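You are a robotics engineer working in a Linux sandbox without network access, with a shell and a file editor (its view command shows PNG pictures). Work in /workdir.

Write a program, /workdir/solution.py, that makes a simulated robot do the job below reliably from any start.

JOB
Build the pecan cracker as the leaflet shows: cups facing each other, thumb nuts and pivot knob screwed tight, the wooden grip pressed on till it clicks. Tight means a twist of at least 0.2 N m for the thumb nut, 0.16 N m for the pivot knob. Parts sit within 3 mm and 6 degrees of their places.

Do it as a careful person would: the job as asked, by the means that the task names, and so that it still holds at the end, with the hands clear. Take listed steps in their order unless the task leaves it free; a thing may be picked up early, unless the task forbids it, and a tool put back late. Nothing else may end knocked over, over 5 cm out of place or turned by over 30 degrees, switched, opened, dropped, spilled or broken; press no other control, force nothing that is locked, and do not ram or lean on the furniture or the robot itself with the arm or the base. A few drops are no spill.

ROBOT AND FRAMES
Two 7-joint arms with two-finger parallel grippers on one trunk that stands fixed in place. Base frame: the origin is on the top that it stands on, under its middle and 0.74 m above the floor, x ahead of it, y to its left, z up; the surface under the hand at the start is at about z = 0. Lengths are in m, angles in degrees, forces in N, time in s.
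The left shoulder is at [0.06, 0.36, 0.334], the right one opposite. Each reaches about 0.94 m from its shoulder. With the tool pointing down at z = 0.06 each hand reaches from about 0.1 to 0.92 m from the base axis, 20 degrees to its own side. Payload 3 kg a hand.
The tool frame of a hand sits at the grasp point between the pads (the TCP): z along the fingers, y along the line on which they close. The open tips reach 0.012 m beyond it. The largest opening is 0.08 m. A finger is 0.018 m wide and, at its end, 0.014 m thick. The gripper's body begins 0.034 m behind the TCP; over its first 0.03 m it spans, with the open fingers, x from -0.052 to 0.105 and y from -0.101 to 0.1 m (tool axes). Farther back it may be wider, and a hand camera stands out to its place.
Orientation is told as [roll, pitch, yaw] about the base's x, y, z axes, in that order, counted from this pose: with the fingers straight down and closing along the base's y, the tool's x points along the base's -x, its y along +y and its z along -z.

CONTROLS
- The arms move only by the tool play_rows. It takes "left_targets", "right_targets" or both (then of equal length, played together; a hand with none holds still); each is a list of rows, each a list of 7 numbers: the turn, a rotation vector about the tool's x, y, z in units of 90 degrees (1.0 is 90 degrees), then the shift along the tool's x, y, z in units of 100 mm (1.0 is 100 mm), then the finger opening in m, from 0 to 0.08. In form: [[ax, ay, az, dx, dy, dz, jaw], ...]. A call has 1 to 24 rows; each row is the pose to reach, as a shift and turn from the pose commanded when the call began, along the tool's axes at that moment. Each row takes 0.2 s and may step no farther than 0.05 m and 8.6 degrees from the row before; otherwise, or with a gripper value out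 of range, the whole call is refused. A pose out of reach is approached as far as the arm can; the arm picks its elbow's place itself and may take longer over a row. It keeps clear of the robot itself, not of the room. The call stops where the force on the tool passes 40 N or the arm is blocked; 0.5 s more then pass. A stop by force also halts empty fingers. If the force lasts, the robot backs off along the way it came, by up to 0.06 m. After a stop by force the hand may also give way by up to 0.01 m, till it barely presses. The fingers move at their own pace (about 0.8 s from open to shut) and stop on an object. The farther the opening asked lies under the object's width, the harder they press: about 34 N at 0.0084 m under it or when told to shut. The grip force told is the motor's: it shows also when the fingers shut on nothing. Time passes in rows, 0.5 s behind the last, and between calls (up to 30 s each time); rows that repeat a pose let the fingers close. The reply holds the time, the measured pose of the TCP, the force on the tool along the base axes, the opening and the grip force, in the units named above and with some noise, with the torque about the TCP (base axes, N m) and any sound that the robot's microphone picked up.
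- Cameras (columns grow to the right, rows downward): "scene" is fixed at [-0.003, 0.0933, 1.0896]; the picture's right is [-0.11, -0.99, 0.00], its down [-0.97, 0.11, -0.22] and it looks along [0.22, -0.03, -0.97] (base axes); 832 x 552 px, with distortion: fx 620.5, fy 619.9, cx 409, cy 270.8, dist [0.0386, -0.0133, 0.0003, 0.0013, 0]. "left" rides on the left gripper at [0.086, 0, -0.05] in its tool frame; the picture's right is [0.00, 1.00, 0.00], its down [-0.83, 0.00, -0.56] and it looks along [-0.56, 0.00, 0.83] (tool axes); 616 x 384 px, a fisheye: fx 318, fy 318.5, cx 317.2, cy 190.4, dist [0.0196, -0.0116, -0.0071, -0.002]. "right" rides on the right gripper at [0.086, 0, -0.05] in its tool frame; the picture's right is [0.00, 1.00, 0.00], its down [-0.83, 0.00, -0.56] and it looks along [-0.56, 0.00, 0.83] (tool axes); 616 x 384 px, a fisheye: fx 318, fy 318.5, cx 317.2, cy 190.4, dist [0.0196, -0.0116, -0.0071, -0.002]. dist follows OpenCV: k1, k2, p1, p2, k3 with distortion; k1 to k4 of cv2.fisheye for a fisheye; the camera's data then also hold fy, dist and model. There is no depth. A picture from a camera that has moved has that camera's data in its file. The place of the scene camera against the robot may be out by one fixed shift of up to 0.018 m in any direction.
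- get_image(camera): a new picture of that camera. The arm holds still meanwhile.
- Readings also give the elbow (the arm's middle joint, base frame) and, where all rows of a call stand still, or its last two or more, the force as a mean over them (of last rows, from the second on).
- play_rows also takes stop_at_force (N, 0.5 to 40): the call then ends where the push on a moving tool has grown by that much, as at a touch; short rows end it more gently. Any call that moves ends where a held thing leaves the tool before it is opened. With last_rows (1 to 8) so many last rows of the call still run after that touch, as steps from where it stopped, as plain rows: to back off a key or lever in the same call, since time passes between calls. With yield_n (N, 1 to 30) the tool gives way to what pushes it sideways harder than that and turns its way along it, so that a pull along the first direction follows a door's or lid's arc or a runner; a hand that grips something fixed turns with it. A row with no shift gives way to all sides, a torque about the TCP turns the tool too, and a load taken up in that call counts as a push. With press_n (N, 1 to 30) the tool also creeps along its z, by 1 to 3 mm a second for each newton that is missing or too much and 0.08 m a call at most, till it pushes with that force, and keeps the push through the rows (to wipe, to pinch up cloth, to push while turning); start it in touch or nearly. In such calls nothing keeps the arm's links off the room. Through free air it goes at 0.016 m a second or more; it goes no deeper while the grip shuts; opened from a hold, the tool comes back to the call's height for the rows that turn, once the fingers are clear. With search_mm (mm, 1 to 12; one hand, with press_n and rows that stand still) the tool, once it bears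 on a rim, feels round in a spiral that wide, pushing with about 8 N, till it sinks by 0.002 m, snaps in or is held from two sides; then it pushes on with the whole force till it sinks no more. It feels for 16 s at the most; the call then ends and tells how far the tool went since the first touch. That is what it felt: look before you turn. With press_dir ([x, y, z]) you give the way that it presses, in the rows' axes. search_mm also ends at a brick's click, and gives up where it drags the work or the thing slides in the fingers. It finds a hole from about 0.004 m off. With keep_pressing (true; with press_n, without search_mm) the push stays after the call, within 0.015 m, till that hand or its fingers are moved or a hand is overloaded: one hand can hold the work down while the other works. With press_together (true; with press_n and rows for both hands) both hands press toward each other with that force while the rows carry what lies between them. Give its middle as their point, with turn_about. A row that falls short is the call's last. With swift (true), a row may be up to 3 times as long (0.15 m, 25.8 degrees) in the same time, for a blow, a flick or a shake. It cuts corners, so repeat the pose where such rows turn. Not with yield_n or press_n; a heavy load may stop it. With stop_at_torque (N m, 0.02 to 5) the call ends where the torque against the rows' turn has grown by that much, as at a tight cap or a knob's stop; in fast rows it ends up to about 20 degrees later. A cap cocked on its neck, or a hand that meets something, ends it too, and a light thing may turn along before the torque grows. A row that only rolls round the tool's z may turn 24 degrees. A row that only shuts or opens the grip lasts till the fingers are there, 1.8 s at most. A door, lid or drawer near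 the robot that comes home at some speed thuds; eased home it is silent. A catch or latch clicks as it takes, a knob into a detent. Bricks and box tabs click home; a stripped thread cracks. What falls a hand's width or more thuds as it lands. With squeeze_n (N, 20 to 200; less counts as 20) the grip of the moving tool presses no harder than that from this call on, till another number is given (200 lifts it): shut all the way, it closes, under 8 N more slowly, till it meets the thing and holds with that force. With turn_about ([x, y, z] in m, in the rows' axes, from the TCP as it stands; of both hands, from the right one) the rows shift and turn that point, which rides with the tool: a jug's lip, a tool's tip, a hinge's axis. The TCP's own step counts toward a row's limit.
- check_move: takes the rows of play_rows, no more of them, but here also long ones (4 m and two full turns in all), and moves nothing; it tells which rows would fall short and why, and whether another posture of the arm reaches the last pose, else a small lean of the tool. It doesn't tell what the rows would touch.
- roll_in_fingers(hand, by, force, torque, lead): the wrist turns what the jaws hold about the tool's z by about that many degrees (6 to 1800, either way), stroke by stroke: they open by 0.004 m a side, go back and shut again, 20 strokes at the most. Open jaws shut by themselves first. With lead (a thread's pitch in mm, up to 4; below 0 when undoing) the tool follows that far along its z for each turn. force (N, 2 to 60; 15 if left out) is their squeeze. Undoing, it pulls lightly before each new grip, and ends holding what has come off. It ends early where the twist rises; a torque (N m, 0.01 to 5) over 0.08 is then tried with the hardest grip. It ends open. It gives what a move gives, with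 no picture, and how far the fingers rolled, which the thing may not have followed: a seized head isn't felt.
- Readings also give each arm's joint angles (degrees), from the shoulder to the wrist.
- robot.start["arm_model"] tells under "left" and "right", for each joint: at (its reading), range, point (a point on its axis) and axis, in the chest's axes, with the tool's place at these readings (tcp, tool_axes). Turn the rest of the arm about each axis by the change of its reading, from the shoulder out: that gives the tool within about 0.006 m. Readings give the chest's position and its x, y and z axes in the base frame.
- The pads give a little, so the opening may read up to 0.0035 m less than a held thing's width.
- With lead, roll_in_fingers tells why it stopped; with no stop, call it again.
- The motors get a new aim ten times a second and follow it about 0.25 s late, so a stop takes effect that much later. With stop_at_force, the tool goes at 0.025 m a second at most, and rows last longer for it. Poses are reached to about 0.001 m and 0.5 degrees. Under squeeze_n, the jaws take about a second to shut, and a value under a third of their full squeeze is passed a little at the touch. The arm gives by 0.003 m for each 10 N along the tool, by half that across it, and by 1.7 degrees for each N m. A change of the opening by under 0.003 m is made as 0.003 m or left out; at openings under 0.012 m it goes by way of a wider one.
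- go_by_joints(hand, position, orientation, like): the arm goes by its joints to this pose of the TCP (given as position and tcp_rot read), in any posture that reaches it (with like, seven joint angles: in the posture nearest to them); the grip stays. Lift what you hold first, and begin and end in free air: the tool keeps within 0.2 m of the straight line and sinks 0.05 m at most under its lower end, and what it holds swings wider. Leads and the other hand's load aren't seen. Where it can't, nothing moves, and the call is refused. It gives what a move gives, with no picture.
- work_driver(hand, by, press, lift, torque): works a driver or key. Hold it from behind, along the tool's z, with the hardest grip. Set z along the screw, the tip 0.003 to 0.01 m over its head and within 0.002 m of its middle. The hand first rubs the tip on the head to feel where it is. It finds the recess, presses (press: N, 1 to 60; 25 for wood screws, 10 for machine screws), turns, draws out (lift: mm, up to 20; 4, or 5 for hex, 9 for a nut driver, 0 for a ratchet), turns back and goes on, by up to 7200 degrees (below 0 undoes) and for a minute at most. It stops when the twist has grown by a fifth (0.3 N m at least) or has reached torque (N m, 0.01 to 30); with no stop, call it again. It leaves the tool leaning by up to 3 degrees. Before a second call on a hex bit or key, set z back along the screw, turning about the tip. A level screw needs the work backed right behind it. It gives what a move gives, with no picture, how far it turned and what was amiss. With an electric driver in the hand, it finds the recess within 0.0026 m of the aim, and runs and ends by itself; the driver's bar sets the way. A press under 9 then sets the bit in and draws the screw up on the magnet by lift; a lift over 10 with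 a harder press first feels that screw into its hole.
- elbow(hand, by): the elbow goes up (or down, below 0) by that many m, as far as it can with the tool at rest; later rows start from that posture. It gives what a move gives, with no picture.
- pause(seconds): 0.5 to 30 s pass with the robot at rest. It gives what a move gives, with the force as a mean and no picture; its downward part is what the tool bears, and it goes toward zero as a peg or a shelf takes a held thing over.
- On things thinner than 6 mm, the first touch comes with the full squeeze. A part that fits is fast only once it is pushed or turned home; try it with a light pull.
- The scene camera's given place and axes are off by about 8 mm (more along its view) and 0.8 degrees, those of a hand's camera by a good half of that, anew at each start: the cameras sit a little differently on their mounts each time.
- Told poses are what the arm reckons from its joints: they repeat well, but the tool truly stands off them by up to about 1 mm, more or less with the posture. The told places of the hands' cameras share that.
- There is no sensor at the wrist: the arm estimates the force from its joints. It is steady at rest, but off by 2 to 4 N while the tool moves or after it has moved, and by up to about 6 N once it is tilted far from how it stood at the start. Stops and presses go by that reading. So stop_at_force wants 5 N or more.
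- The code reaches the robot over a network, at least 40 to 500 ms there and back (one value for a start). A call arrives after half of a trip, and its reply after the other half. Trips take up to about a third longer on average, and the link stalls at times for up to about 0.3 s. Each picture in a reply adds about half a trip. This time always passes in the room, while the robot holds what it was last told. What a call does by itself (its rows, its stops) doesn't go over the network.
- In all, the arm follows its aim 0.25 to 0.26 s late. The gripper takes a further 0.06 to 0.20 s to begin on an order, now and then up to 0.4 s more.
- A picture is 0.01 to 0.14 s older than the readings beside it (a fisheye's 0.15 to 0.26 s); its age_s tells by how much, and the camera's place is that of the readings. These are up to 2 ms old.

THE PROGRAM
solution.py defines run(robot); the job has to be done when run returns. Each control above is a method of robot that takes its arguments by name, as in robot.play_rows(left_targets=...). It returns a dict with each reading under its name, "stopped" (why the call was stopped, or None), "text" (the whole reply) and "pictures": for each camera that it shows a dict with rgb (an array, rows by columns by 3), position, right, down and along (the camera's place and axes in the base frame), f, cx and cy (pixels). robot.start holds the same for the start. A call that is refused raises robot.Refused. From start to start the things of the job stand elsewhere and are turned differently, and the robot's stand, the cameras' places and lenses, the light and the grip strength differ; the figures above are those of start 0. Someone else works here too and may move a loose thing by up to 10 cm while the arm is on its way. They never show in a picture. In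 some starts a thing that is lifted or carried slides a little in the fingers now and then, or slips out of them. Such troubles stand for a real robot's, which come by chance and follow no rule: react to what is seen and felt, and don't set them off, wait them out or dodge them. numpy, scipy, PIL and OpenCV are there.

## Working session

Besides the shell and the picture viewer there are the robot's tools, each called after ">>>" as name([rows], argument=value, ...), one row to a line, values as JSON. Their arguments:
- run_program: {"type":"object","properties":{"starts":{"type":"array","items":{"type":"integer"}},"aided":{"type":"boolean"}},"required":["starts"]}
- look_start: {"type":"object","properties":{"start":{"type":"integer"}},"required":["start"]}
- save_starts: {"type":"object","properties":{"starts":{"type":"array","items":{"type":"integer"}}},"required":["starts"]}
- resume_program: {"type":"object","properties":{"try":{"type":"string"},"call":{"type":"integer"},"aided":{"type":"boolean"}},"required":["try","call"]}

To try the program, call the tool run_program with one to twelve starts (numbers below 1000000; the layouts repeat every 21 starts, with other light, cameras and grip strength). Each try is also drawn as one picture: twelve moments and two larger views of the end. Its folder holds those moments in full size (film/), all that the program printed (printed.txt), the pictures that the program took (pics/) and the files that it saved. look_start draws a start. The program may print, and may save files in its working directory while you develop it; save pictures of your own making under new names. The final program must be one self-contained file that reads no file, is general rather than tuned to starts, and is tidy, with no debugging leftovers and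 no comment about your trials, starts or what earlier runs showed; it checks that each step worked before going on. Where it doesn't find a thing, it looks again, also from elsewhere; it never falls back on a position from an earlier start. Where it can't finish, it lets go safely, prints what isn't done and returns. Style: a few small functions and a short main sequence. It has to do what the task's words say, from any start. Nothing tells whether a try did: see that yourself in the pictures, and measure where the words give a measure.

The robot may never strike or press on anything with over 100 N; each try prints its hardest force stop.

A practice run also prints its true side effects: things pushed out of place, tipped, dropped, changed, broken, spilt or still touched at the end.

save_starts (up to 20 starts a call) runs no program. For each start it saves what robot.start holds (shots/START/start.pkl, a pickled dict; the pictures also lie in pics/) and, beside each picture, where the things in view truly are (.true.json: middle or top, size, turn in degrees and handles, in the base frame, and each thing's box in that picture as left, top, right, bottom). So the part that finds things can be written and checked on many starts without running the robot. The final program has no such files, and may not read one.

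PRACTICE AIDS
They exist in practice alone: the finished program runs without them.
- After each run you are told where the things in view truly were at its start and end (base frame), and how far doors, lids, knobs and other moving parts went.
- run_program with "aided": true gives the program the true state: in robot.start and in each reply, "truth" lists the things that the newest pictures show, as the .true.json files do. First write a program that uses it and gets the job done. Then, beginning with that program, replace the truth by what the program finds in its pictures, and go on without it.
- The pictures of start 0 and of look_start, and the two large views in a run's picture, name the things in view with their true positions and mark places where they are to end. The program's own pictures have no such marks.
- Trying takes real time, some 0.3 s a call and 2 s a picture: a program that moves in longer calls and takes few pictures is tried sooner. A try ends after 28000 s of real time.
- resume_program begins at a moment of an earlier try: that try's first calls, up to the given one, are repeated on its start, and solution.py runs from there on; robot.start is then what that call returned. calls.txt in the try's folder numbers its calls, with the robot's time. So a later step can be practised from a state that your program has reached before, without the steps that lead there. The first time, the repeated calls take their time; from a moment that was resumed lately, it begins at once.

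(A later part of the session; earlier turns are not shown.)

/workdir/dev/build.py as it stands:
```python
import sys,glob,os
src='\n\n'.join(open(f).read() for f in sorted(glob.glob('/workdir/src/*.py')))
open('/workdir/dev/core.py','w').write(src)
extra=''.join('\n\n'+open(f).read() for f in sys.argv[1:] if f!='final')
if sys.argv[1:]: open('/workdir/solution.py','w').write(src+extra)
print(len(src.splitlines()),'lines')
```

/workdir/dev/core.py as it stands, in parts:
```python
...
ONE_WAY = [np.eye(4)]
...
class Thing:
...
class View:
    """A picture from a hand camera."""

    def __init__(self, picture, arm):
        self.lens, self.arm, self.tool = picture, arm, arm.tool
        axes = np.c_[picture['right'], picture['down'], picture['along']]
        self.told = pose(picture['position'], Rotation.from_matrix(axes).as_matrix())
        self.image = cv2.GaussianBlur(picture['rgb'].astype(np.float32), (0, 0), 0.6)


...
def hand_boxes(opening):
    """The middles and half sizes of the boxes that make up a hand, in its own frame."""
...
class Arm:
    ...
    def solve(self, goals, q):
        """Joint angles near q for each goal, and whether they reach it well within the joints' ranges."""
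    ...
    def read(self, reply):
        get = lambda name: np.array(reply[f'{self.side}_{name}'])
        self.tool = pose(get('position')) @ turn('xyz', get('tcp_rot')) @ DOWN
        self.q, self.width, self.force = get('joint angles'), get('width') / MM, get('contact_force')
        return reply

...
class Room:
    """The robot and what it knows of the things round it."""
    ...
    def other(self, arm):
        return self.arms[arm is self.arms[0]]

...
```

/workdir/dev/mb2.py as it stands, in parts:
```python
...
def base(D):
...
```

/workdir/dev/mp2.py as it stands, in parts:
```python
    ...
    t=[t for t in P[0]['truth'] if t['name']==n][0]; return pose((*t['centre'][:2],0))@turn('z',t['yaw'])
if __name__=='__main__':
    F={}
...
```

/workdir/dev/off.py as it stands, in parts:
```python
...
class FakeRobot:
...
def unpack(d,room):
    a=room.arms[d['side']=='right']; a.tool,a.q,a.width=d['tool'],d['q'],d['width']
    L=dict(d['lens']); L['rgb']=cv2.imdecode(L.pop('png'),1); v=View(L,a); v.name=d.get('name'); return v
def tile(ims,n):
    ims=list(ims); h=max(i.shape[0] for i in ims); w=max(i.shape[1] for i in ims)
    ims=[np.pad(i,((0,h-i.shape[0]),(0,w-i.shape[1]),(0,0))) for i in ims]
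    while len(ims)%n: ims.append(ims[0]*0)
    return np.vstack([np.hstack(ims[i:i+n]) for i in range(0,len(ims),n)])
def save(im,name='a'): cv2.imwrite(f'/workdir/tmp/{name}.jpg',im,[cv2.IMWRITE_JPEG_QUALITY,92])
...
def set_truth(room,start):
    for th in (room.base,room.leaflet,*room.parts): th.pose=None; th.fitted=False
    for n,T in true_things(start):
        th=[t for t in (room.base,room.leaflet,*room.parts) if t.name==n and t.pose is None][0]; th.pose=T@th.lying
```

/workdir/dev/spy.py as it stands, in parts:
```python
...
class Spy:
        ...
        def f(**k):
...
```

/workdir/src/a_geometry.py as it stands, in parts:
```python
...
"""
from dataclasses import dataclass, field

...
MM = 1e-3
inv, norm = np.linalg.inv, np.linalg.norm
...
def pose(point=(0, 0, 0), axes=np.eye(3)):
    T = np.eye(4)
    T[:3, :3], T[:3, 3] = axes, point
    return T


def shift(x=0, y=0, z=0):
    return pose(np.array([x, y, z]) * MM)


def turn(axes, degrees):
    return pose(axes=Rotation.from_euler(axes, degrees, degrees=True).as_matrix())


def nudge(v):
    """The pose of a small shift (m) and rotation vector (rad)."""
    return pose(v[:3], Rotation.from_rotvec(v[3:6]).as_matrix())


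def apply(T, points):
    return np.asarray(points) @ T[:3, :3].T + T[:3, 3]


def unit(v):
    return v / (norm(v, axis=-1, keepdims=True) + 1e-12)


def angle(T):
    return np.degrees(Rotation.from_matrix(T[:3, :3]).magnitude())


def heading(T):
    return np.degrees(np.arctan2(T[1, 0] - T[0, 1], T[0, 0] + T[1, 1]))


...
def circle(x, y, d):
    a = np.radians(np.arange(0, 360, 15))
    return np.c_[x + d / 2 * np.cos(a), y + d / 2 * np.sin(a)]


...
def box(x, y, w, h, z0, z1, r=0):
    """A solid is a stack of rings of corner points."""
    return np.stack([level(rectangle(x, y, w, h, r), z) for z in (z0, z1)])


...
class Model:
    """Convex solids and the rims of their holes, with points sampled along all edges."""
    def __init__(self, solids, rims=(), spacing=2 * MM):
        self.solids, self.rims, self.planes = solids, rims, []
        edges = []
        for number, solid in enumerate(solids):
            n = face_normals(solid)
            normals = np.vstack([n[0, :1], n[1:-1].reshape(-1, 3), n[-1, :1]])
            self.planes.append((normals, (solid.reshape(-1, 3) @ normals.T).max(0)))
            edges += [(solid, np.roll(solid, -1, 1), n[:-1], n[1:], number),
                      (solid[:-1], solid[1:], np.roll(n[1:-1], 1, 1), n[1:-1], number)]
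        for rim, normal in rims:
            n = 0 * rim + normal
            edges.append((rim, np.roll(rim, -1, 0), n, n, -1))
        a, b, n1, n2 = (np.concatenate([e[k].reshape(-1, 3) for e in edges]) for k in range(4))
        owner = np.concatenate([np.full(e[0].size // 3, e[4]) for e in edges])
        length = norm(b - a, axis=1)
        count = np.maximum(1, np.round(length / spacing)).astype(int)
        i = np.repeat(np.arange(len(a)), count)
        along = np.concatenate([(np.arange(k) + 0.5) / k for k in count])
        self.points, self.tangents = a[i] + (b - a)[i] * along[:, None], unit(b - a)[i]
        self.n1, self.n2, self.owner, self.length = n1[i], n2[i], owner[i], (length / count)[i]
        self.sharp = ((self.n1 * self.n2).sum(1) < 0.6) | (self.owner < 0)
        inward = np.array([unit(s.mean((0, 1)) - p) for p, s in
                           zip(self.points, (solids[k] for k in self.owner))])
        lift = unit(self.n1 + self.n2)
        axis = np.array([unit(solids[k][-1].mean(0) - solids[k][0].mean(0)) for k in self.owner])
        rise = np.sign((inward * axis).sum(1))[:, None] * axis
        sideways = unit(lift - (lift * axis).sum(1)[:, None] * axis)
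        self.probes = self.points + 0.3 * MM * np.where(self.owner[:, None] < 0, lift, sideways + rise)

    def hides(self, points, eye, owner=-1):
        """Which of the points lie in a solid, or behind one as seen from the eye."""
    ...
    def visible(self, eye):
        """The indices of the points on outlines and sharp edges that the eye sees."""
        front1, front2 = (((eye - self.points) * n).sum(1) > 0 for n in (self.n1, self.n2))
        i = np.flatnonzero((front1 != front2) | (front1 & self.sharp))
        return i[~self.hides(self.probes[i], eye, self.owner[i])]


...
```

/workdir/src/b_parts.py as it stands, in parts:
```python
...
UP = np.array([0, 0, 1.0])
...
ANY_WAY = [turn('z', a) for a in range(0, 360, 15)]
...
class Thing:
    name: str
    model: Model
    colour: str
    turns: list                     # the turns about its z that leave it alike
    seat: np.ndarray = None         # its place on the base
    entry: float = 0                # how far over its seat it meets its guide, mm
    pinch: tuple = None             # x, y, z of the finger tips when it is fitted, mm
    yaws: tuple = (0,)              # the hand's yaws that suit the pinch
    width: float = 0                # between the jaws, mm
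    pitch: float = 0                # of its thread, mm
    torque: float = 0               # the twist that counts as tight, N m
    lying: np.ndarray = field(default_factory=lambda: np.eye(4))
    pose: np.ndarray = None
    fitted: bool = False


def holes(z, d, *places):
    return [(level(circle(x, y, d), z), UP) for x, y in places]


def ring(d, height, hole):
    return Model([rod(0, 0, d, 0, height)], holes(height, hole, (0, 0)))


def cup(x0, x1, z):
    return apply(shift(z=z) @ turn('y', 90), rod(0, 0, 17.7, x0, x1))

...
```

```bash
cd /workdir && export OPENBLAS_NUM_THREADS=1 && cat > src/c_vision.py <<'E'
# ---------------------------------------------------------------- seeing

def edge_field(image):
    """Per pixel the gradient's doubled angle as a vector, of length near 1 on a clear edge."""
    gx, gy = (cv2.Sobel(image, -1, *order, scale=1 / 8) for order in ((1, 0), (0, 1)))
    xx, yy, xy = (cv2.transform(g, np.ones((1, 3))) for g in (gx * gx, gy * gy, gx * gy))
    return np.dstack([xx - yy, 2 * xy]) / (xx + yy + 30)[..., None]


def doubled(normals):
    return np.c_[normals[:, 0] ** 2 - normals[:, 1] ** 2, 2 * normals[:, 0] * normals[:, 1]]


def sample(image, at):
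    flat = at.reshape(len(at), -1, 2).astype(np.float32)
    values = cv2.remap(image, flat, None, cv2.INTER_LINEAR, borderMode=cv2.BORDER_REPLICATE)
    return values.reshape(*at.shape[:-1], -1)


class View:
    """A picture from a hand camera."""

    def __init__(self, picture, arm):
        self.lens, self.arm, self.tool = picture, arm, arm.tool
        axes = np.c_[picture['right'], picture['down'], picture['along']]
        self.told = pose(picture['position'], Rotation.from_matrix(axes).as_matrix())
        self.image = cv2.GaussianBlur(picture['rgb'].astype(np.float32), (0, 0), 0.6)
        self.edges = edge_field(self.image)
        self.size = np.array(self.image.shape[1::-1])
        fingers = [box(*middle[:2], *2 * half[:2] + 3, middle[2] - half[2], middle[2] + half[2] + 1.5)
                   for middle, half in zip(*np.array(hand_boxes(arm.width))[:, -6:] / MM)]
        self.in_front = [(Model(fingers, spacing=1), arm.tool, None)]
        if arm.load:
            self.in_front.append((arm.load.model, arm.tool @ arm.held, arm.load))

    @property
    def camera(self):
        return self.told @ self.arm.mount

    def project(self, local):
        """The pixels of points that are given in the camera's frame."""
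        k, r = self.lens['dist'], np.hypot(local[..., 0], local[..., 1]) + 1e-9
        t = np.minimum(np.arctan2(r, local[..., 2]), 1.3)
        scale = t * (1 + t * t * (k[0] + t * t * (k[1] + t * t * (k[2] + t * t * k[3])))) / r
        return local[..., :2] * scale[..., None] * (self.lens['f'], self.lens['fy']) + self.middle

    @property
    def middle(self):
        return np.array([self.lens['cx'], self.lens['cy']])

    def pixels(self, points):
        return self.project(apply(inv(self.camera), points))

    def frames(self, at):
        return ((at > 3) & (at < self.size - 4)).all(-1) & (norm(at - self.middle, axis=-1) < self.lens['f'])

    def unhidden(self, points, thing, others=()):
        """Which of the thing's points lie neither behind the fingers and their load nor behind other things."""
        free = np.ones(len(points), bool)
        for model, T, owner in self.in_front + [(other.model, other.pose, other) for other in others]:
            if owner is not thing and free.any():
                free[free] = ~model.hides(apply(inv(T), points[free]), apply(inv(T), self.camera[:3, 3]))
        return free


class Outline:
    """The edges of a thing as they should appear in a view; place(x) is its pose in the camera's frame."""

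    def __init__(self, view, thing, place, x, others):
        model, C = thing.model, place(x)
        i = model.visible(inv(C)[:3, 3])
        i = i[view.frames(view.project(apply(C, model.points[i])))]
        i = i[view.unhidden(apply(view.camera @ C, model.probes[i]), thing, others)]
        self.view, self.at = view, view.project(apply(C, model.points[i]))
        along = view.project(apply(C, model.points[i] + model.tangents[i] * model.length[i, None])) - self.at
        self.normals = unit(along)[:, ::-1] * (1, -1)
        self.weights = np.minimum(norm(along, axis=1), 6) * model.trust[i]
        self.slopes = np.stack([view.project(apply(place(x + step), model.points[i])) - self.at
                                for step in 1e-6 * np.eye(len(x))], -1) / 1e-6

    def scores(self, changes, blur=0):
        """How many pixels of edge would be borne out after each of the changes to x."""
        edges = cv2.GaussianBlur(self.view.edges, (0, 0), blur) if blur > 0.5 else self.view.edges
        at = self.at + (changes @ self.slopes.reshape(-1, changes.shape[1]).T).reshape(len(changes), -1, 2)
        return sample(edges, at).reshape(len(changes), -1) @ (doubled(self.normals) * self.weights[:, None]).ravel()

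    def offsets(self, reach):
        """How far along their normals the nearest edges in the picture lie, and how clear these are."""
        steps, tangents = np.arange(-reach - 1, reach + 1.1, 0.5), self.normals[:, ::-1] * (1, -1)
        across = self.at[:, None] + self.normals[:, None] * steps[:, None]
        profile = sum(sample(self.view.image, across + k * tangents[:, None]) for k in (-1, 0, 1)) / 3
        rise = norm(profile[:, 2:] - profile[:, :-2], axis=-1)
        before, here, after, steps = rise[:, :-2], rise[:, 1:-1], rise[:, 2:], steps[2:-2]
        merit = ((here >= before) & (here > after)) * np.minimum(here, 25) * np.exp(-(steps / reach) ** 2)
        best = np.arange(len(merit)), merit.argmax(1)
        a, b, c = before[best], here[best], after[best]
        return (steps[best[1]] + 0.25 * np.clip((a - c) / (a - 2 * b + c - 1e-9), -1, 1),
                np.clip((b - 2.5) / 8, 0, 1) * (merit[best] > 0))


def scatter_search(outlines, spread):
    """The change that fits best among random ones of this spread, narrowed down in rounds."""
    random, best = np.random.default_rng(0), np.zeros((1, len(spread)))
    pixels = np.median(np.concatenate([norm(o.slopes * spread, axis=(1, 2)) for o in outlines]))
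    for scale, count in ((1, 2000), (0.3, 40), (0.1, 30)):
        changes = (best[:, None] + scale * spread * random.normal(size=(len(best), count, len(spread))))
        changes = np.vstack([best, *changes])
        scores = sum(o.scores(changes, 0.12 * scale * pixels) for o in outlines)
        best = changes[np.argsort(-scores * (1 - 0.01 * ((changes / spread) ** 2).sum(1)))[:20]]
    return best[0]


def align(thing, views, place, spread, others=(), reaches=(3, 3, 2, 2), search=True):
    """Fits x so that place(view, x) puts the thing's edges on those of the views.

    Returns x, which is taken to be within about the spread, and the share of the edges that are borne out.
    """
    def outlines():
        found = [Outline(view, thing, lambda y: place(view, y), x, others) for view in views]
        return [o for o in found if len(o.at)]

    x = np.zeros(len(spread))
    seen = outlines()
    if search and seen:
        x = scatter_search(seen, spread)
    for reach in reaches:
        seen = outlines()
        if not seen:
            return x, 0
        J = np.vstack([(o.slopes * o.normals[..., None]).sum(1) for o in seen])
        offsets, clear = np.hstack([o.offsets(reach) for o in seen])
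        weights, change = 0.15 * clear * np.concatenate([o.weights for o in seen]), 0 * x
        for softness in (0.6, 0.4, 0.3, 0.25, 0.25):
            w = weights / (1 + ((J @ change - offsets) / (softness * reach)) ** 2) ** 2
            change = np.linalg.solve(J.T @ (J * w[:, None]) + np.diag(spread ** -2), J.T @ (w * offsets) - x / spread ** 2)
        x = x + change
    return x, sum(o.scores(change[None])[0] for o in seen) / (sum(o.weights.sum() for o in seen) + 20)


def spread_of(mm, degrees):
    return np.r_[np.ones(3) * mm * MM, np.radians(np.ones(3) * degrees)] + 1e-7


def fit(thing, T, views, mm, degrees, others=(), frame=None):
    """The thing's pose near T and its support; it may be off by mm along and degrees about the frame's axes."""
    frame = pose(apply(T, thing.model.middle)) if frame is None else frame
    rest = inv(frame) @ T
    x, support = align(thing, views, lambda view, x: inv(view.camera) @ frame @ nudge(x) @ rest,
                       spread_of(mm, degrees), others)
    return frame @ nudge(x) @ rest, support
E
python3 - <<'E'
p='/workdir/src/a_geometry.py'; s=open(p).read()
s=s.replace("""        inward = np.array([unit(s.mean((0, 1)) - p) for p, s in
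                           zip(self.points, (solids[k] for k in self.owner))])
        lift = unit(self.n1 + self.n2)
        axis = np.array([unit(solids[k][-1].mean(0) - solids[k][0].mean(0)) for k in self.owner])
        rise = np.sign((inward * axis).sum(1))[:, None] * axis
        sideways = unit(lift - (lift * axis).sum(1)[:, None] * axis)
        self.probes = self.points + 0.3 * MM * np.where(self.owner[:, None] < 0, lift, sideways + rise)
""","""        self.middle = (self.points.min(0) + self.points.max(0)) / 2
        # Edges on which a solid stands are blurred by shadows and mirror images, so they count less.
        outward = unit(self.n1 + self.n2)
        foot = (np.minimum(self.n1[:, 2], self.n2[:, 2]) < -0.99) & (self.owner >= 0)
        self.trust = np.where(foot, 0.2, 1)
        self.probes = self.points + 0.3 * MM * outward * np.where(foot[:, None], (1, 1, -1), 1)
""")
open(p,'w').write(s)
E
python3 dev/build.py; cat >> dev/off.py <<'E'
def overlay(view,items,s=2,crop=None,others=()):
    im=cv2.resize(view.lens['rgb'][:,:,::-1],None,fx=s,fy=s,interpolation=cv2.INTER_CUBIC); uv=None
    for k,(th,T) in enumerate(items):
        o=Outline(view,th,lambda x:inv(view.camera)@T,np.zeros(1),others)
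        if uv is None: uv=view.pixels(apply(T,th.model.middle))
        for u in (o.at+.5)*s-.5: cv2.circle(im,(int(u[0]*16),int(u[1]*16)),12,[(255,0,255),(0,255,255),(255,255,0)][k%3],-1,cv2.LINE_AA,4)
    if crop: im=cv2.getRectSubPix(im,crop,tuple(float(c) for c in np.clip(uv,0,view.size-1)*s))
    return im[::-1,::-1]
SURV={int(f.split('start')[1].split('/')[0]):f for f in sorted(glob.glob('/workdir/runs/01[01]_*/views.pkl'))}
def load(start):
    room=Room(FakeRobot(start)); V=[unpack(d,room) for d in pickle.load(open(SURV[start],'rb'))]
    return room,V
E
cat > dev/t1.py <<'E'
from off import *
import copy
def green(view):
    g=copy.copy(view); im=cv2.GaussianBlur(view.image,(0,0),1)
    m=cv2.GaussianBlur((im[...,1]>1.05*im[...,0]+2).astype(np.float32),(0,0),1)*100
    g.image=np.dstack([m]*3); g.edges=edge_field(g.image); return g
plate=Thing('plate',Model([box(0,0,279.6,139.7,22,27)],spacing=4*MM),'green',ONE_WAY)
def calibrate(arm,base,views):
    spread=np.r_[spread_of((10,10,0),(0,0,3)),spread_of(8,1)]
    for thing,V,reaches in ((plate,[green(v) for v in views],(30,24,16,12,8,5,3)),(base,views,(5,4,3,2,2))):
        x,sup=align(thing,V,lambda v,x:inv(v.camera@nudge(x[6:]))@base.pose@nudge(x),spread,reaches=reaches,search=False)
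        base.pose,arm.mount=base.pose@nudge(x),arm.mount@nudge(x[6:])
    return sup
if __name__=='__main__':
  out={}
  for st in SURV:
    room,V=load(st); set_truth(room,st); T0=room.base.pose
    for a in room.arms:
        room.base.pose=T0@shift(8,-8)@turn('z',2); t=time.time()
        cal=[v for v in V if v.name=='cal' and v.arm is a]
        sup=calibrate(a,room.base,cal); D=inv(T0)@room.base.pose
        per=[(inv(room.base.pose)@fit(room.base,room.base.pose,[v],1,(.1,.1,.3))[0])[:3,3]*1e3 for v in cal]
        print(st,a.side,len(cal),'sup %.2f'%sup,'base',D[:2,3]*1e3,'%.2f'%heading(D),'mount',a.mount[:3,3]*1e3,'%.2f'%angle(a.mount),'per',np.std(per,0),'%.1fs'%(time.time()-t))
    out[st]=([a.mount for a in room.arms],room.base.pose)
  pickle.dump(out,open('/workdir/tmp/cal.pkl','wb'))
E
cd dev && python3 t1.py
```

```text
720 lines
16 left 4 sup 0.63 base [-0.05  0.79] 0.18 mount [-2.03  2.83  7.27] 0.63 per [0.1  0.08 0.2 ] 0.9s
16 right 4 sup 0.64 base [-0.39  0.96] 1.15 mount [-0.83  0.58 -5.2 ] 1.82 per [0.2  0.11 0.1 ] 0.9s
4 left 4 sup 0.64 base [-0.17 -0.46] -0.72 mount [2.54 4.65 1.08] 0.18 per [0.23 0.08 0.15] 0.8s
4 right 4 sup 0.62 base [ 0.1  -0.46] 0.18 mount [ 4.06 -4.99  1.26] 0.81 per [0.2  0.08 0.21] 0.7s
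1 left 4 sup 0.63 base [-1.89 -0.94] 0.27 mount [4.7  0.39 2.35] 0.60 per [0.28 0.18 0.13] 0.6s
1 right 4 sup 0.64 base [-1.04 -0.3 ] -0.36 mount [ 6.71  3.93 -7.16] 0.49 per [0.2  0.11 0.31] 0.6s
13 left 4 sup 0.70 base [-0.43 -1.24] 1.40 mount [-0.99  5.35  3.82] 1.37 per [0.09 0.08 0.17] 0.7s
13 right 4 sup 0.68 base [0.4  0.18] 0.16 mount [-3.85  6.57 -6.22] 0.25 per [0.16 0.14 0.08] 0.7s
14 left 4 sup 0.66 base [-1.5  -0.75] 0.02 mount [2.96 2.02 0.15] 0.49 per [0.07 0.02 0.14] 0.7s
14 right 4 sup 0.68 base [-0.22 -0.98] 0.38 mount [-0.68 -5.24 -2.43] 0.23 per [0.03 0.09 0.23] 0.7s
15 left 4 sup 0.62 base [0.5  0.55] 0.38 mount [ 3.08  5.66 -9.68] 0.30 per [0.06 0.07 0.11] 0.7s
15 right 4 sup 0.61 base [0.04 0.67] -0.25 mount [ 4.37 -0.33 -0.52] 0.26 per [0.04 0.07 0.14] 0.7s
19 left 4 sup 0.65 base [0.75 0.49] 0.31 mount [ 2.14 -2.63  7.39] 0.60 per [0.06 0.04 0.2 ] 0.7s
19 right 4 sup 0.62 base [0.35 0.27] -0.21 mount [-0.3  -5.52 -1.76] 0.26 per [0.1  0.07 0.13] 0.7s
2 left 4 sup 0.72 base [-0.32  0.95] -0.20 mount [-4.84  1.21 -3.47] 0.50 per [0.17 0.09 0.16] 0.6s
2 right 4 sup 0.67 base [-0.21  0.48] -0.49 mount [ 0.82 -0.67 -4.01] 0.49 per [0.04 0.14 0.08] 0.7s
20 left 4 sup 0.69 base [-0.83  0.92] 0.37 mount [ 2.31  1.7  -3.41] 0.77 per [0.14 0.09 0.15] 0.7s
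20 right 4 sup 0.67 base [-0.44  0.58] 1.18 mount [-2.14 -3.49 -1.8 ] 0.83 per [0.22 0.12 0.14] 0.7s
9 left 4 sup 0.64 base [ 0.24 -0.22] 0.12 mount [-1.55  2.44 -4.53] 0.64 per [0.18 0.11 0.06] 0.7s
9 right 4 sup 0.66 base [ 0.3  -0.41] -0.15 mount [ 0.09  2.08 -7.54] 0.60 per [0.3  0.11 0.28] 0.6s
```

```bash
cd /workdir/dev && export OPENBLAS_NUM_THREADS=1 && sed -i "s/cal=\[v for v in V if v.name=='cal' and v.arm is a\]/cal=[v for v in V if v.name!='over' and v.arm is a]/; s/for v in cal\]/for v in cal[:4]]/" t1.py && python3 t1.py | cut -c1-120 && cat > t2.py <<'E'
from off import *
C=pickle.load(open('/workdir/tmp/cal.pkl','rb')); R={}; COL={}; poses={}
for st in SURV:
    room,V=load(st); set_truth(room,st)
    for a,m in zip(room.arms,C[st][0]): a.mount=m
    room.base.pose=C[st][1]
    S=[v for v in V if v.name=='survey']
    wood={a:np.median(np.vstack([np.log(v.image[::6,::6].reshape(-1,3)+4) for v in S if v.arm is a]),0) for a in room.arms}
    print(st,[np.exp(w).round() for w in wood.values()])
    for p in room.parts+[room.leaflet,room.base]:
        c=apply(p.pose,p.model.middle)
        vs=sorted([v for v in S if v.frames(v.pixels(c)) and v.unhidden(c[None],p)[0]],key=lambda v:norm(v.camera[:3,3]-c))[:3]
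        if p is room.leaflet: vs=[v for v in V if v.name=='over']+S
        T,sup=fit(p,p.pose,vs,(2,2,0.3),(0,0,2),[room.base])
        R.setdefault(p.name,[]).append((sup,norm(T[:3,3]-p.pose[:3,3])*1e3,heading(T@inv(p.pose)),len(vs)))
        pts={'shell pan':(10,10,2),'anvil':(10,10,32),'ram':(0,0,18),'keeper plate':(0,0,8),'thumb nut':(8,0,14),'spacer':(10,0,20),'lever':(0,-80,10),'pivot knob':(10,0,15),'toggle link':(0,0,8),'grip':(0,0,22),'shell guard':(0,25,42),'leaflet':(0,-93,4),'base':(-50,0,27)}[p.name]
        for v in vs:
            at=v.pixels(apply(T,np.array([pts])*MM))
            if v.frames(at)[0] and v.unhidden(apply(T,np.array([pts])*MM),p)[0]:
                c=np.log(sample(cv2.blur(v.image,(3,3)),at)[0]+4)-wood[v.arm]; COL.setdefault(p.name,[]).append((c[0]-c[1],c[2]-c[1],c[1]))
    if st==16: save(tile([overlay(v,[(p,p.pose) for p in [room.leaflet]+room.parts],1.5) for v in (V[0],S[0],S[1],S[3])],2))
for n,r in R.items():
    r=np.array(r); c=np.percentile(COL[n],(5,50,95),axis=0)
    print('%-13s sup min %.2f med %.2f  err max %.1f yaw %.1f nmin %d'%(n,r[:,0].min(),np.median(r[:,0]),r[:,1].max(),abs(r[:,2]).max(),r[:,3].min()),'r',c[:,0],'b',c[:,1],'l',c[:,2])
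E
python3 t2.py
```

```text
16 left 10 sup 0.62 base [0.02 0.84] -0.43 mount [-1.55  2.95  7.19] 0.10 per [0.14 0.12 0.19] 1.2s
16 right 10 sup 0.63 base [-0.33  0.91] -0.50 mount [ 1.67  0.55 -5.22] 0.35 per [0.42 0.09 0.08] 1.1s
4 left 10 sup 0.63 base [-0.29 -0.43] -0.41 mount [2.59 4.41 1.1 ] 0.46 per [0.25 0.09 0.17] 1.3s
4 right 10 sup 0.59 base [ 0.17 -0.47] -0.44 mount [ 4.77 -5.12  1.21] 0.57 per [0.22 0.08 0.2 ] 1.4s
1 left 10 sup 0.59 base [-1.96 -0.93] -0.02 mount [5.31 0.63 2.33] 0.58 per [0.27 0.19 0.13] 1.3s
1 right 10 sup 0.63 base [-0.96 -0.3 ] 0.13 mount [ 5.94  4.05 -7.11] 0.51 per [0.19 0.11 0.33] 1.0s
13 left 10 sup 0.68 base [-0.34 -1.25] 0.44 mount [-0.08  5.3   3.87] 0.51 per [0.27 0.11 0.14] 1.1s
13 right 10 sup 0.67 base [0.35 0.18] 0.23 mount [-3.75  6.45 -6.27] 0.21 per [0.15 0.14 0.09] 1.1s
14 left 10 sup 0.66 base [-1.47 -0.75] 0.19 mount [2.82 1.77 0.14] 0.60 per [0.12 0.01 0.13] 1.1s
14 right 10 sup 0.67 base [-0.25 -0.95] -0.01 mount [-0.15 -5.54 -2.5 ] 0.31 per [0.04 0.09 0.23] 1.3s
15 left 10 sup 0.61 base [0.54 0.55] -0.01 mount [ 3.65  5.56 -9.7 ] 0.23 per [0.07 0.06 0.11] 1.2s
15 right 10 sup 0.60 base [0.06 0.67] -0.24 mount [ 4.5  -0.43 -0.51] 0.24 per [0.04 0.07 0.15] 1.2s
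19 left 10 sup 0.65 base [0.73 0.5 ] -0.14 mount [ 2.85 -2.61  7.38] 0.37 per [0.07 0.03 0.2 ] 1.1s
19 right 10 sup 0.63 base [0.34 0.3 ] -0.14 mount [-0.2  -5.66 -1.72] 0.21 per [0.12 0.09 0.12] 1.2s
2 left 10 sup 0.71 base [-0.29  0.94] 0.14 mount [-5.53  1.1  -3.45] 0.68 per [0.17 0.08 0.16] 1.4s
2 right 10 sup 0.65 base [-0.22  0.47] -0.17 mount [ 0.37 -0.74 -3.98] 0.49 per [0.08 0.13 0.08] 1.4s
20 left 10 sup 0.67 base [-0.74  0.92] 0.50 mount [ 1.66  1.29 -3.5 ] 0.88 per [0.13 0.09 0.17] 1.4s
20 right 10 sup 0.66 base [-0.28  0.61] 0.28 mount [-0.89 -3.1  -1.87] 0.55 per [0.31 0.16 0.17] 1.3s
9 left 10 sup 0.64 base [ 0.25 -0.22] -0.18 mount [-0.94  2.33 -4.5 ] 0.59 per [0.2  0.1  0.06] 1.5s
9 right 10 sup 0.66 base [ 0.28 -0.41] -0.19 mount [ 0.23  1.87 -7.56] 0.63 per [0.31 0.1  0.28] 1.3s
16 [array([145., 126., 110.], dtype=float32), array([141., 125., 119.], dtype=float32)]
4 [array([122., 112., 105.], dtype=float32), array([164., 149., 136.], dtype=float32)]
1 [array([128., 109.,  99.], dtype=float32), array([126., 108.,  99.], dtype=float32)]
13 [array([162., 140., 120.], dtype=float32), array([189., 178., 164.], dtype=float32)]
14 [array([179., 153., 127.], dtype=float32), array([157., 134., 118.], dtype=float32)]
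15 [array([136., 119., 105.], dtype=float32), array([155., 138., 125.], dtype=float32)]
19 [array([131., 113., 106.], dtype=float32), array([164., 147., 123.], dtype=float32)]
2 [array([180., 158., 132.], dtype=float32), array([173., 153., 130.], dtype=float32)]
20 [array([159., 142., 122.], dtype=float32), array([166., 151., 131.], dtype=float32)]
9 [array([140., 122., 110.], dtype=float32), array([160., 148., 138.], dtype=float32)]
shell pan     sup min 0.70 med 0.78  err max 2.7 yaw 0.7 nmin 2 r [-0.19 -0.14 -0.09] b [0.11 0.22 0.28] l [-0.26  0.13  0.52]
anvil         sup min 0.71 med 0.74  err max 1.8 yaw 0.7 nmin 3 r [0.58 0.86 1.02] b [0.02 0.15 0.2 ] l [-0.93 -0.69 -0.4 ]
ram           sup min 0.66 med 0.70  err max 1.5 yaw 0.9 nmin 3 r [-0.18 -0.15 -0.12] b [0.15 0.21 0.28] l [-0.23  0.18  0.58]
keeper plate  sup min 0.82 med 0.87  err max 1.4 yaw 0.7 nmin 3 r [-0.19 -0.16 -0.13] b [0.17 0.25 0.31] l [-0.91 -0.7  -0.36]
thumb nut     sup min 0.55 med 0.74  err max 2.4 yaw 0.0 nmin 1 r [-0.04  0.12  0.18] b [-0.96 -0.8  -0.51] l [-0.56 -0.22  0.54]
spacer        sup min 0.83 med 0.87  err max 1.2 yaw 0.0 nmin 3 r [-0.16 -0.12 -0.09] b [0.08 0.14 0.2 ] l [0.34 0.53 0.82]
lever         sup min 0.69 med 0.75  err max 1.5 yaw 0.4 nmin 3 r [0.37 0.85 1.05] b [0.04 0.16 0.25] l [-0.93 -0.65 -0.2 ]
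pivot knob    sup min 0.78 med 0.82  err max 2.4 yaw 0.0 nmin 3 r [-0.19 -0.14 -0.11] b [0.17 0.25 0.3 ] l [-1.12 -0.8  -0.44]
toggle link   sup min 0.70 med 0.80  err max 1.5 yaw 0.5 nmin 3 r [-0.17 -0.13 -0.09] b [0.11 0.2  0.29] l [-0.23  0.24  0.51]
grip          sup min 0.66 med 0.73  err max 1.9 yaw 0.3 nmin 3 r [0.05 0.21 0.31] b [-0.02  0.1   0.19] l [-1.04 -0.67 -0.15]
shell guard   sup min 0.72 med 0.76  err max 1.6 yaw 0.9 nmin 2 r [0.14 0.39 0.51] b [-0.6  -0.47 -0.03] l [-0.54 -0.14  0.37]
leaflet       sup min 0.64 med 0.76  err max 4.9 yaw 0.5 nmin 14 r [-0.13 -0.08 -0.05] b [0.07 0.12 0.16] l [-0.19  0.06  0.26]
base          sup min 0.57 med 0.64  err max 1.1 yaw 0.2 nmin 3 r [-0.6  -0.52 -0.39] b [-0.08  0.04  0.15] l [-0.55 -0.28 -0.04]
```

```bash
cd /workdir && export OPENBLAS_NUM_THREADS=1 && python3 - <<'E'
p='/workdir/src/c_vision.py'; s=open(p).read()
a=s.index("class View:"); b=s.index("class Outline:")
s=s[:a]+'''def tones(image):
    """Per pixel how much redder, bluer and brighter it is than the wooden table, on a log scale."""
    r, g, b = np.log(image + 4).transpose(2, 0, 1)
    tone = np.dstack([r - g, b - g, g])
    wood = (abs(r - g - 0.18) < 0.11) & (abs(b - g + 0.25) < 0.17) & (g > 4)
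    return tone - np.median(tone[wood if wood.any() else ~wood], 0)


def likeness(tone, colour):
    middle, spread = np.float32(COLOURS[colour])
    return np.exp(-0.5 * (((tone - middle) / spread) ** 2).sum(-1) ** 2 / 4)


class View:
    """A picture from a hand camera."""

    def __init__(self, picture, arm):
        self.lens, self.arm, self.tool = picture, arm, arm.tool
        axes = np.c_[picture['right'], picture['down'], picture['along']]
        self.told = pose(picture['position'], Rotation.from_matrix(axes).as_matrix())
        self.image = cv2.GaussianBlur(picture['rgb'].astype(np.float32), (0, 0), 0.6)
        self.edges, self.tones = edge_field(self.image), tones(self.image)
        self.load = [(arm.load, arm.tool @ arm.held)] if arm.load else []
        lens = cv2.circle(np.zeros(self.image.shape[:2], np.float32), (int(picture['cx']), int(picture['cy'])),
                          int(picture['f']), 1, -1)
        self.clear = np.pad(lens[4:-4, 4:-4], 4)
        for middle, half in zip(*np.array(hand_boxes(arm.width))[:, -6:]):
            corners = self.pixels(apply(self.tool, middle + (half + MM) * CORNERS))
            cv2.fillConvexPoly(self.clear, cv2.convexHull(corners.astype(np.int32)), 0)

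    @property
    def camera(self):
        return self.told @ self.arm.mount

    def project(self, local):
        """The pixels of points that are given in the camera's frame."""
        lens, r = self.lens, np.hypot(local[..., 0], local[..., 1]) + 1e-9
        t = np.minimum(np.arctan2(r, local[..., 2]), 1.3)
        scale = t * np.polyval([*lens['dist'][::-1], 1], t * t) / r
        return local[..., :2] * scale[..., None] * (lens['f'], lens['fy']) + (lens['cx'], lens['cy'])

    def pixels(self, points):
        return self.project(apply(inv(self.camera), points))

    def shows(self, points, thing=None, others=()):
        """Which of the thing's points are in the picture, with no finger and no other thing before them."""
        free = sample(self.clear, self.pixels(points))[:, 0] > 0.5
        for other, T in self.load + [(other, other.pose) for other in others]:
            if other is not thing and free.any():
                free[free] = ~other.model.hides(apply(inv(T), points[free]), apply(inv(T), self.camera[:3, 3]))
        return free

    def stencil(self, colour):
        """The same view with nothing but the patches of one colour in it."""
        view = copy.copy(self)
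        patches = likeness(cv2.GaussianBlur(self.tones, (0, 0), 1), colour) > 0.2
        view.image = cv2.GaussianBlur(np.dstack([patches] * 3) * np.float32(100), (0, 0), 1)
        view.edges = edge_field(view.image)
        return view


'''+s[b:]
s=s.replace("""        i = i[view.frames(view.project(apply(C, model.points[i])))]
        i = i[view.unhidden(apply(view.camera @ C, model.probes[i]), thing, others)]
""","""        i = i[view.shows(apply(view.camera @ C, model.probes[i]), thing, others)]
""")
s=s.replace("def edge_field(image):",'''COLOURS = {'steel': ((-0.2, 0.33, 0.1), (0.09, 0.12, 0.5)), 'white': ((-0.15, 0.24, 0.3), (0.09, 0.12, 0.5)),
           'black': ((-0.2, 0.35, -0.9), (0.1, 0.16, 0.4)), 'brown': ((0.17, 0.2, -0.75), (0.15, 0.13, 0.45)),
           'red': ((0.8, 0.25, -0.7), (0.3, 0.2, 0.5)), 'orange': ((0.37, -0.35, -0.1), (0.17, 0.25, 0.5)),
           'brass': ((0.05, -0.65, -0.1), (0.14, 0.3, 0.7)), 'green': ((-0.6, 0.17, -0.6), (0.25, 0.2, 0.8))}
CORNERS = np.array(list(itertools.product((-1, 1), repeat=3)))
CELL = 2 * MM
TABLE = np.stack(np.meshgrid(np.arange(-0.12, 0.8, CELL), np.arange(-0.7, 0.7, CELL)), -1)


def edge_field(image):''')
s+='''

def mosaic(views, z):
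    """The edge field and the tones over the table at height z, as a blend of the views."""
    points, total, weights = np.dstack([TABLE, np.full(TABLE.shape[:2], z)]), 0, 1e-3
    for view in views:
        at, ray = view.pixels(points), points - view.camera[:3, 3]
        weight = sample(view.clear, at) * np.float32((ray[..., 2:] ** 2 / (ray ** 2).sum(-1, keepdims=True)) ** 3)
        total = total + weight * np.dstack([edge_field(sample(view.image, at)), sample(view.tones, at)])
        weights = weights + weight
    return total / weights


def top_outline(thing, lying):
    """The height of the thing's main outline from above, with its points, directions and outward normals."""
    model = thing.model
    i = model.visible(apply(inv(lying), 10 * UP))
    z = apply(lying, model.points[i])[:, 2]
    height = max(np.sort(z), key=lambda h: model.length[i][abs(z - h) < 2 * MM].sum())
    i = i[abs(z - height) < 8 * MM]
    flat = [v @ lying[:2, :3].T for v in (model.tangents[i], model.n1[i] + model.n2[i])]
    return height, apply(lying, model.points[i])[:, :2], unit(flat[0]), unit(flat[1])


def proposals(thing, lying, views, count):
    """The likeliest poses of a thing that lies so on the table, by its outline and its colour."""
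    height, points, tangents, outward = top_outline(thing, lying)
    layers = mosaic(views, height)
    layers = np.dstack([layers[..., :2], likeness(layers[..., 2:], thing.colour)])
    middle = (points.min(0) + points.max(0)) / 2
    reach = int(norm(points - middle, axis=1).max() / CELL) + 4
    layers = cv2.GaussianBlur(np.pad(layers, ((reach, reach), (reach, reach), (0, 0))), (0, 0), 0.3 + reach / 60)
    period = 360 / len(thing.turns) if lying[2, 2] > 0.9 else 360
    found = []
    for yaw in np.arange(0, period, max(140 / reach, 3)):
        R, template = turn('z', yaw)[:2, :2], np.zeros((2 * reach + 1, 2 * reach + 1, 3), np.float32)
        for offset, values in ((0, np.c_[-doubled(tangents @ R.T), 0 * points[:, 0]]), (-3, UP / 2), (4, -UP / 2)):
            x, y = np.rint((points - middle + offset * MM * outward) @ R.T / CELL).astype(int).T + reach
            np.add.at(template, (y, x), values)
        scores = cv2.matchTemplate(layers, template, cv2.TM_CCORR)
        for _ in range(count):
            _, score, _, (x, y) = cv2.minMaxLoc(scores)
            cv2.circle(scores, (x, y), 8, 0, -1)
            found.append((score, pose((*TABLE[y, x] - R @ middle, 0)) @ turn('z', yaw) @ lying))
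    best = []
    for _, T in sorted(found, key=lambda item: -item[0]):
        if len(best) < count and not any(thing.is_near(T, other, 20, 25) for other in best):
            best.append(T)
    return best


def nearest(views, thing, T, count=3):
    """The views that show the most of a thing at this pose."""
    points = apply(T, thing.model.points[::5])
    merit = [view.shows(points, thing).mean() ** 2 / norm(view.camera[:3, 3] - points.mean(0)) for view in views]
    return [views[i] for i in np.argsort(merit)[::-1][:count] if merit[i] > 0]


def hue_match(thing, T, views, others=()):
    """The share of the thing's rim that has its colour."""
    model, shares = thing.model, [0]
    for view in views:
        i = model.visible(apply(inv(T), view.camera[:3, 3]))
        i = i[model.owner[i] >= 0]
        i = i[view.shows(apply(T, model.probes[i]), thing, others)]
        if len(i) > 5:
            inside = apply(T, model.points[i] - 2.5 * MM * unit(model.n1[i] + model.n2[i]))
            shares.append(likeness(sample(view.tones, view.pixels(inside)), thing.colour).mean())
    return max(shares)


def sightings(thing, views, others=(), count=6):
    """Where a thing may lie on the table: a list of (merit, pose), the best first."""
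    found = []
    for guess in proposals(thing, thing.lying, views, count):
        close = nearest(views, thing, guess)
        T, support = fit(thing, guess, close, (2, 2, 0.3), (0, 0, 4), others)
        found.append((support * min(1, 0.4 + 1.5 * hue_match(thing, T, close, others)), T))
    return sorted(found, key=lambda item: -item[0])
'''
s=s.replace("""    flat = at.reshape(len(at), -1, 2).astype(np.float32)
""","""    if not at.size:
        return np.zeros((*at.shape[:-1], 1))
    flat = at.reshape(len(at), -1, 2).astype(np.float32)
""")
open(p,'w').write(s)
p='/workdir/src/a_geometry.py'; s=open(p).read()
s=s.replace("from dataclasses","import copy\nimport itertools\nfrom dataclasses")
open(p,'w').write(s)
p='/workdir/src/b_parts.py'; s=open(p).read()
s=s.replace("""    fitted: bool = False
""","""    fitted: bool = False

    def error(self, T, target):
        \"\"\"How far one pose is from another, in mm and degrees, leaving out turns that make no difference.\"\"\"
        off = inv(target) @ T
        distance = norm(apply(off, self.model.middle) - self.model.middle) / MM
        if self.turns is ANY_WAY:
            return distance, np.degrees(np.arccos(min(off[2, 2], 1)))
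        return distance, min(angle(off @ other) for other in self.turns)

    def is_near(self, T, target, mm, degrees):
        return all(np.less(self.error(T, target), (mm, degrees)))
""")
open(p,'w').write(s)
E
python3 dev/build.py; cd dev; sed -i 's/np.clip(uv,0,view.size-1)/np.clip(uv,0,(615,383))/' off.py
python3 - <<'E'
s=open('t2.py').read()
s=s.replace("vs=sorted([v for v in S if v.frames(v.pixels(c)) and v.unhidden(c[None],p)[0]],key=lambda v:norm(v.camera[:3,3]-c))[:3]","vs=nearest(S,p,p.pose)")
s=s.replace("if v.frames(at)[0] and v.unhidden(apply(T,np.array([pts])*MM),p)[0]:","if v.shows(apply(T,np.array([pts])*MM),p)[0]:")
s=s.replace("c=np.log(sample(cv2.blur(v.image,(3,3)),at)[0]+4)-wood[v.arm]; COL.setdefault(p.name,[]).append((c[0]-c[1],c[2]-c[1],c[1]))","COL.setdefault(p.name,[]).append(sample(cv2.blur(v.tones,(3,3)),at)[0])")
s=s.replace("    print(st,[np.exp(w).round() for w in wood.values()])\n","").replace("len(vs)))","len(vs),hue_match(p,T,vs)))").replace("'r',c[:,0]","'hue %.2f'%r[:,4].min(),'r',c[:,0]")
open('t2.py','w').write(s)
E
python3 t2.py
```

```text
837 lines
shell pan     sup min 0.68 med 0.78  err max 2.7 yaw 0.8 nmin 3 hue 0.70 r [-0.22 -0.17 -0.12] b [0.18 0.27 0.34] l [-0.31  0.02  0.51]
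anvil         sup min 0.68 med 0.72  err max 1.8 yaw 0.7 nmin 3 hue 0.59 r [0.55 0.81 0.95] b [0.17 0.22 0.26] l [-1.   -0.79 -0.36]
ram           sup min 0.66 med 0.69  err max 1.5 yaw 0.9 nmin 3 hue 0.46 r [-0.21 -0.17 -0.12] b [0.2  0.28 0.34] l [-0.33  0.05  0.48]
keeper plate  sup min 0.82 med 0.86  err max 1.4 yaw 0.7 nmin 3 hue 0.72 r [-0.21 -0.18 -0.15] b [0.26 0.3  0.35] l [-1.01 -0.82 -0.51]
thumb nut     sup min 0.55 med 0.73  err max 2.4 yaw 0.0 nmin 3 hue 0.69 r [-0.09  0.09  0.15] b [-0.86 -0.73 -0.46] l [-0.64 -0.28  0.38]
spacer        sup min 0.83 med 0.87  err max 1.2 yaw 0.0 nmin 3 hue 0.89 r [-0.18 -0.14 -0.1 ] b [0.14 0.21 0.25] l [0.33 0.41 0.54]
lever         sup min 0.67 med 0.74  err max 1.5 yaw 0.4 nmin 3 hue 0.62 r [0.41 0.89 1.04] b [0.15 0.2  0.26] l [-0.94 -0.73 -0.35]
pivot knob    sup min 0.76 med 0.82  err max 2.2 yaw 0.0 nmin 3 hue 0.56 r [-0.19 -0.16 -0.14] b [0.26 0.3  0.34] l [-1.19 -0.91 -0.52]
toggle link   sup min 0.70 med 0.82  err max 1.9 yaw 0.5 nmin 3 hue 0.67 r [-0.21 -0.16 -0.11] b [0.16 0.27 0.33] l [-0.25  0.1   0.46]
grip          sup min 0.64 med 0.73  err max 1.9 yaw 0.3 nmin 3 hue 0.47 r [0.04 0.2  0.3 ] b [0.04 0.14 0.23] l [-1.12 -0.8  -0.22]
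shell guard   sup min 0.69 med 0.75  err max 1.6 yaw 0.9 nmin 3 hue 0.45 r [-0.05  0.36  0.46] b [-0.48 -0.38  0.17] l [-0.79 -0.12  0.32]
leaflet       sup min 0.63 med 0.74  err max 5.0 yaw 0.5 nmin 14 hue 0.89 r [-0.15 -0.12 -0.08] b [0.16 0.2  0.23] l [-0.21  0.14  0.27]
base          sup min 0.54 med 0.64  err max 1.0 yaw 0.2 nmin 3 hue 0.58 r [-0.65 -0.56 -0.43] b [0.03 0.1  0.2 ] l [-0.53 -0.3   0.03]
```

```bash
cd /workdir && export OPENBLAS_NUM_THREADS=1 && python3 - <<'E'
p='/workdir/src/c_vision.py'; s=open(p).read()
a=s.index("COLOURS = "); b=s.index("CORNERS")
s=s[:a]+'''COLOURS = {'steel': ((-0.17, 0.27, 0.1), (0.08, 0.11, 0.45)), 'white': ((-0.13, 0.2, 0.3), (0.08, 0.1, 0.4)),
           'black': ((-0.17, 0.3, -0.9), (0.1, 0.14, 0.4)), 'brown': ((0.19, 0.14, -0.75), (0.14, 0.13, 0.45)),
           'red': ((0.8, 0.21, -0.7), (0.3, 0.2, 0.5)), 'orange': ((0.37, -0.35, -0.1), (0.16, 0.22, 0.5)),
           'brass': ((0.06, -0.7, -0.15), (0.14, 0.28, 0.6)), 'green': ((-0.55, 0.13, -0.4), (0.2, 0.2, 0.7))}
'''+s[b:]
open(p,'w').write(s)
E
python3 dev/build.py; cd dev; cat > t3.py <<'E'
from off import *
C=pickle.load(open('/workdir/tmp/cal.pkl','rb'))
for st in [int(a) for a in sys.argv[1:]] or SURV:
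    room,V=load(st); set_truth(room,st); t0=time.time(); line=''
    O=[v for v in V if v.name=='over']
    for th in (room.base,room.leaflet):
        P=proposals(th,np.eye(4),O,3); line+=' %s'%th.name+''.join(' (%.0f,%.0f)'%th.error(T,th.pose) for T in P)
    print(st,line,'%.1fs'%(time.time()-t0)); line=''
    for a,m in zip(room.arms,C[st][0]): a.mount=m
    room.base.pose=C[st][1]
    S=[v for v in V if v.name=='survey']; done=set()
    for p in room.parts:
        if p.name in done: continue
        done.add(p.name); same=[q for q in room.parts if q.name==p.name]
        F=sightings(p,S,[room.base])
        good=[[m for m,T in F if p.is_near(T,q.pose,5,5)] for q in same]; bad=[m for m,T in F if not any(p.is_near(T,q.pose,5,5) for q in same)]
        line+=' %s %s/%.2f'%(p.name.split()[-1],','.join('%.2f'%max(g+[0]) for g in good),max(bad+[0]))
    print('  ',line,'%.1fs'%(time.time()-t0))
E
(python3 t3.py 16 4 1 13 14 > /tmp/o1 &  python3 t3.py 15 19 2 20 9 > /tmp/o2; wait); cat /tmp/o1 /tmp/o2
```

```text
837 lines
16  base (5,2) (5,178) (25,175) leaflet (88,175) (125,178) (92,175) 8.7s
    pan 0.79/0.45 anvil 0.68/0.67 ram 0.73/0.61 plate 0.87/0.28 nut 0.73,0.75,0.73/0.20 spacer 0.87/0.28 lever 0.67/0.41 knob 0.81/0.27 link 0.84/0.50 grip 0.66/0.44 guard 0.72/0.15 37.9s
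4  base (8,2) (8,178) (30,10) leaflet (85,178) (260,2) (104,179) 8.5s
    pan 0.70/0.53 anvil 0.73/0.63 ram 0.68/0.58 plate 0.87/0.28 nut 0.79,0.79,0.78/0.22 spacer 0.86/0.24 lever 0.72/0.48 knob 0.81/0.34 link 0.71/0.41 grip 0.68/0.44 guard 0.78/0.21 38.2s
1  base (7,1) (7,179) (20,2) leaflet (296,1) (120,179) (217,170) 8.4s
    pan 0.72/0.36 anvil 0.78/0.69 ram 0.66/0.56 plate 0.82/0.28 nut 0.55,0.68,0.69/0.18 spacer 0.84/0.24 lever 0.73/0.47 knob 0.78/0.37 link 0.81/0.44 grip 0.63/0.32 guard 0.69/0.23 36.7s
13  base (9,1) (9,179) (245,155) leaflet (154,179) (310,1) (105,178) 8.4s
    pan 0.77/0.36 anvil 0.71/0.64 ram 0.78/0.63 plate 0.88/0.30 nut 0.66,0.81,0.77/0.21 spacer 0.89/0.20 lever 0.76/0.50 knob 0.85/0.34 link 0.83/0.42 grip 0.76/0.45 guard 0.76/0.28 36.4s
14  base (4,0) (4,180) (50,180) leaflet (348,2) (223,178) (453,136) 8.3s
    pan 0.82/0.42 anvil 0.72/0.63 ram 0.71/0.58 plate 0.90/0.35 nut 0.67,0.79,0.74/0.19 spacer 0.89/0.17 lever 0.72/0.46 knob 0.80/0.36 link 0.78/0.39 grip 0.73/0.36 guard 0.74/0.23 37.2s
15  base (5,1) (5,179) (23,10) leaflet (286,7) (128,173) (86,173) 8.9s
    pan 0.73/0.39 anvil 0.70/0.61 ram 0.67/0.57 plate 0.84/0.30 nut 0.74,0.72,0.73/0.24 spacer 0.89/0.25 lever 0.73/0.50 knob 0.81/0.27 link 0.88/0.49 grip 0.73/0.45 guard 0.83/0.13 38.1s
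19  base (7,0) (7,180) (23,3) leaflet (214,179) (383,1) (378,1) 8.8s
    pan 0.76/0.35 anvil 0.74/0.67 ram 0.71/0.58 plate 0.86/0.29 nut 0.71,0.73,0.76/0.19 spacer 0.84/0.18 lever 0.76/0.51 knob 0.83/0.39 link 0.84/0.45 grip 0.76/0.49 guard 0.75/0.24 38.5s
2  base (7,0) (7,180) (19,180) leaflet (132,180) (284,0) (106,180) 8.1s
    pan 0.78/0.35 anvil 0.78/0.68 ram 0.67/0.55 plate 0.86/0.29 nut 0.78,0.75,0.65/0.23 spacer 0.88/0.17 lever 0.77/0.52 knob 0.83/0.33 link 0.77/0.36 grip 0.73/0.41 guard 0.73/0.30 37.0s
20  base (8,1) (8,179) (18,4) leaflet (96,178) (94,178) (271,2) 8.3s
    pan 0.78/0.35 anvil 0.72/0.64 ram 0.68/0.54 plate 0.86/0.28 nut 0.74,0.80,0.73/0.17 spacer 0.83/0.21 lever 0.74/0.51 knob 0.83/0.18 link 0.83/0.46 grip 0.73/0.47 guard 0.77/0.16 36.1s
9  base (5,1) (5,179) (272,173) leaflet (113,179) (292,1) (297,4) 8.5s
    pan 0.78/0.22 anvil 0.78/0.70 ram 0.72/0.57 plate 0.87/0.31 nut 0.70,0.70,0.72/0.21 spacer 0.85/0.22 lever 0.74/0.46 knob 0.83/0.37 link 0.70/0.45 grip 0.75/0.47 guard 0.75/0.18 37.8s/workdir/dev/core.py:204: RuntimeWarning: invalid value encountered in arccos
  return distance, np.degrees(np.arccos(min(off[2, 2], 1)))
/workdir/dev/core.py:204: RuntimeWarning: invalid value encountered in arccos
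  return distance, np.degrees(np.arccos(min(off[2, 2], 1)))
```

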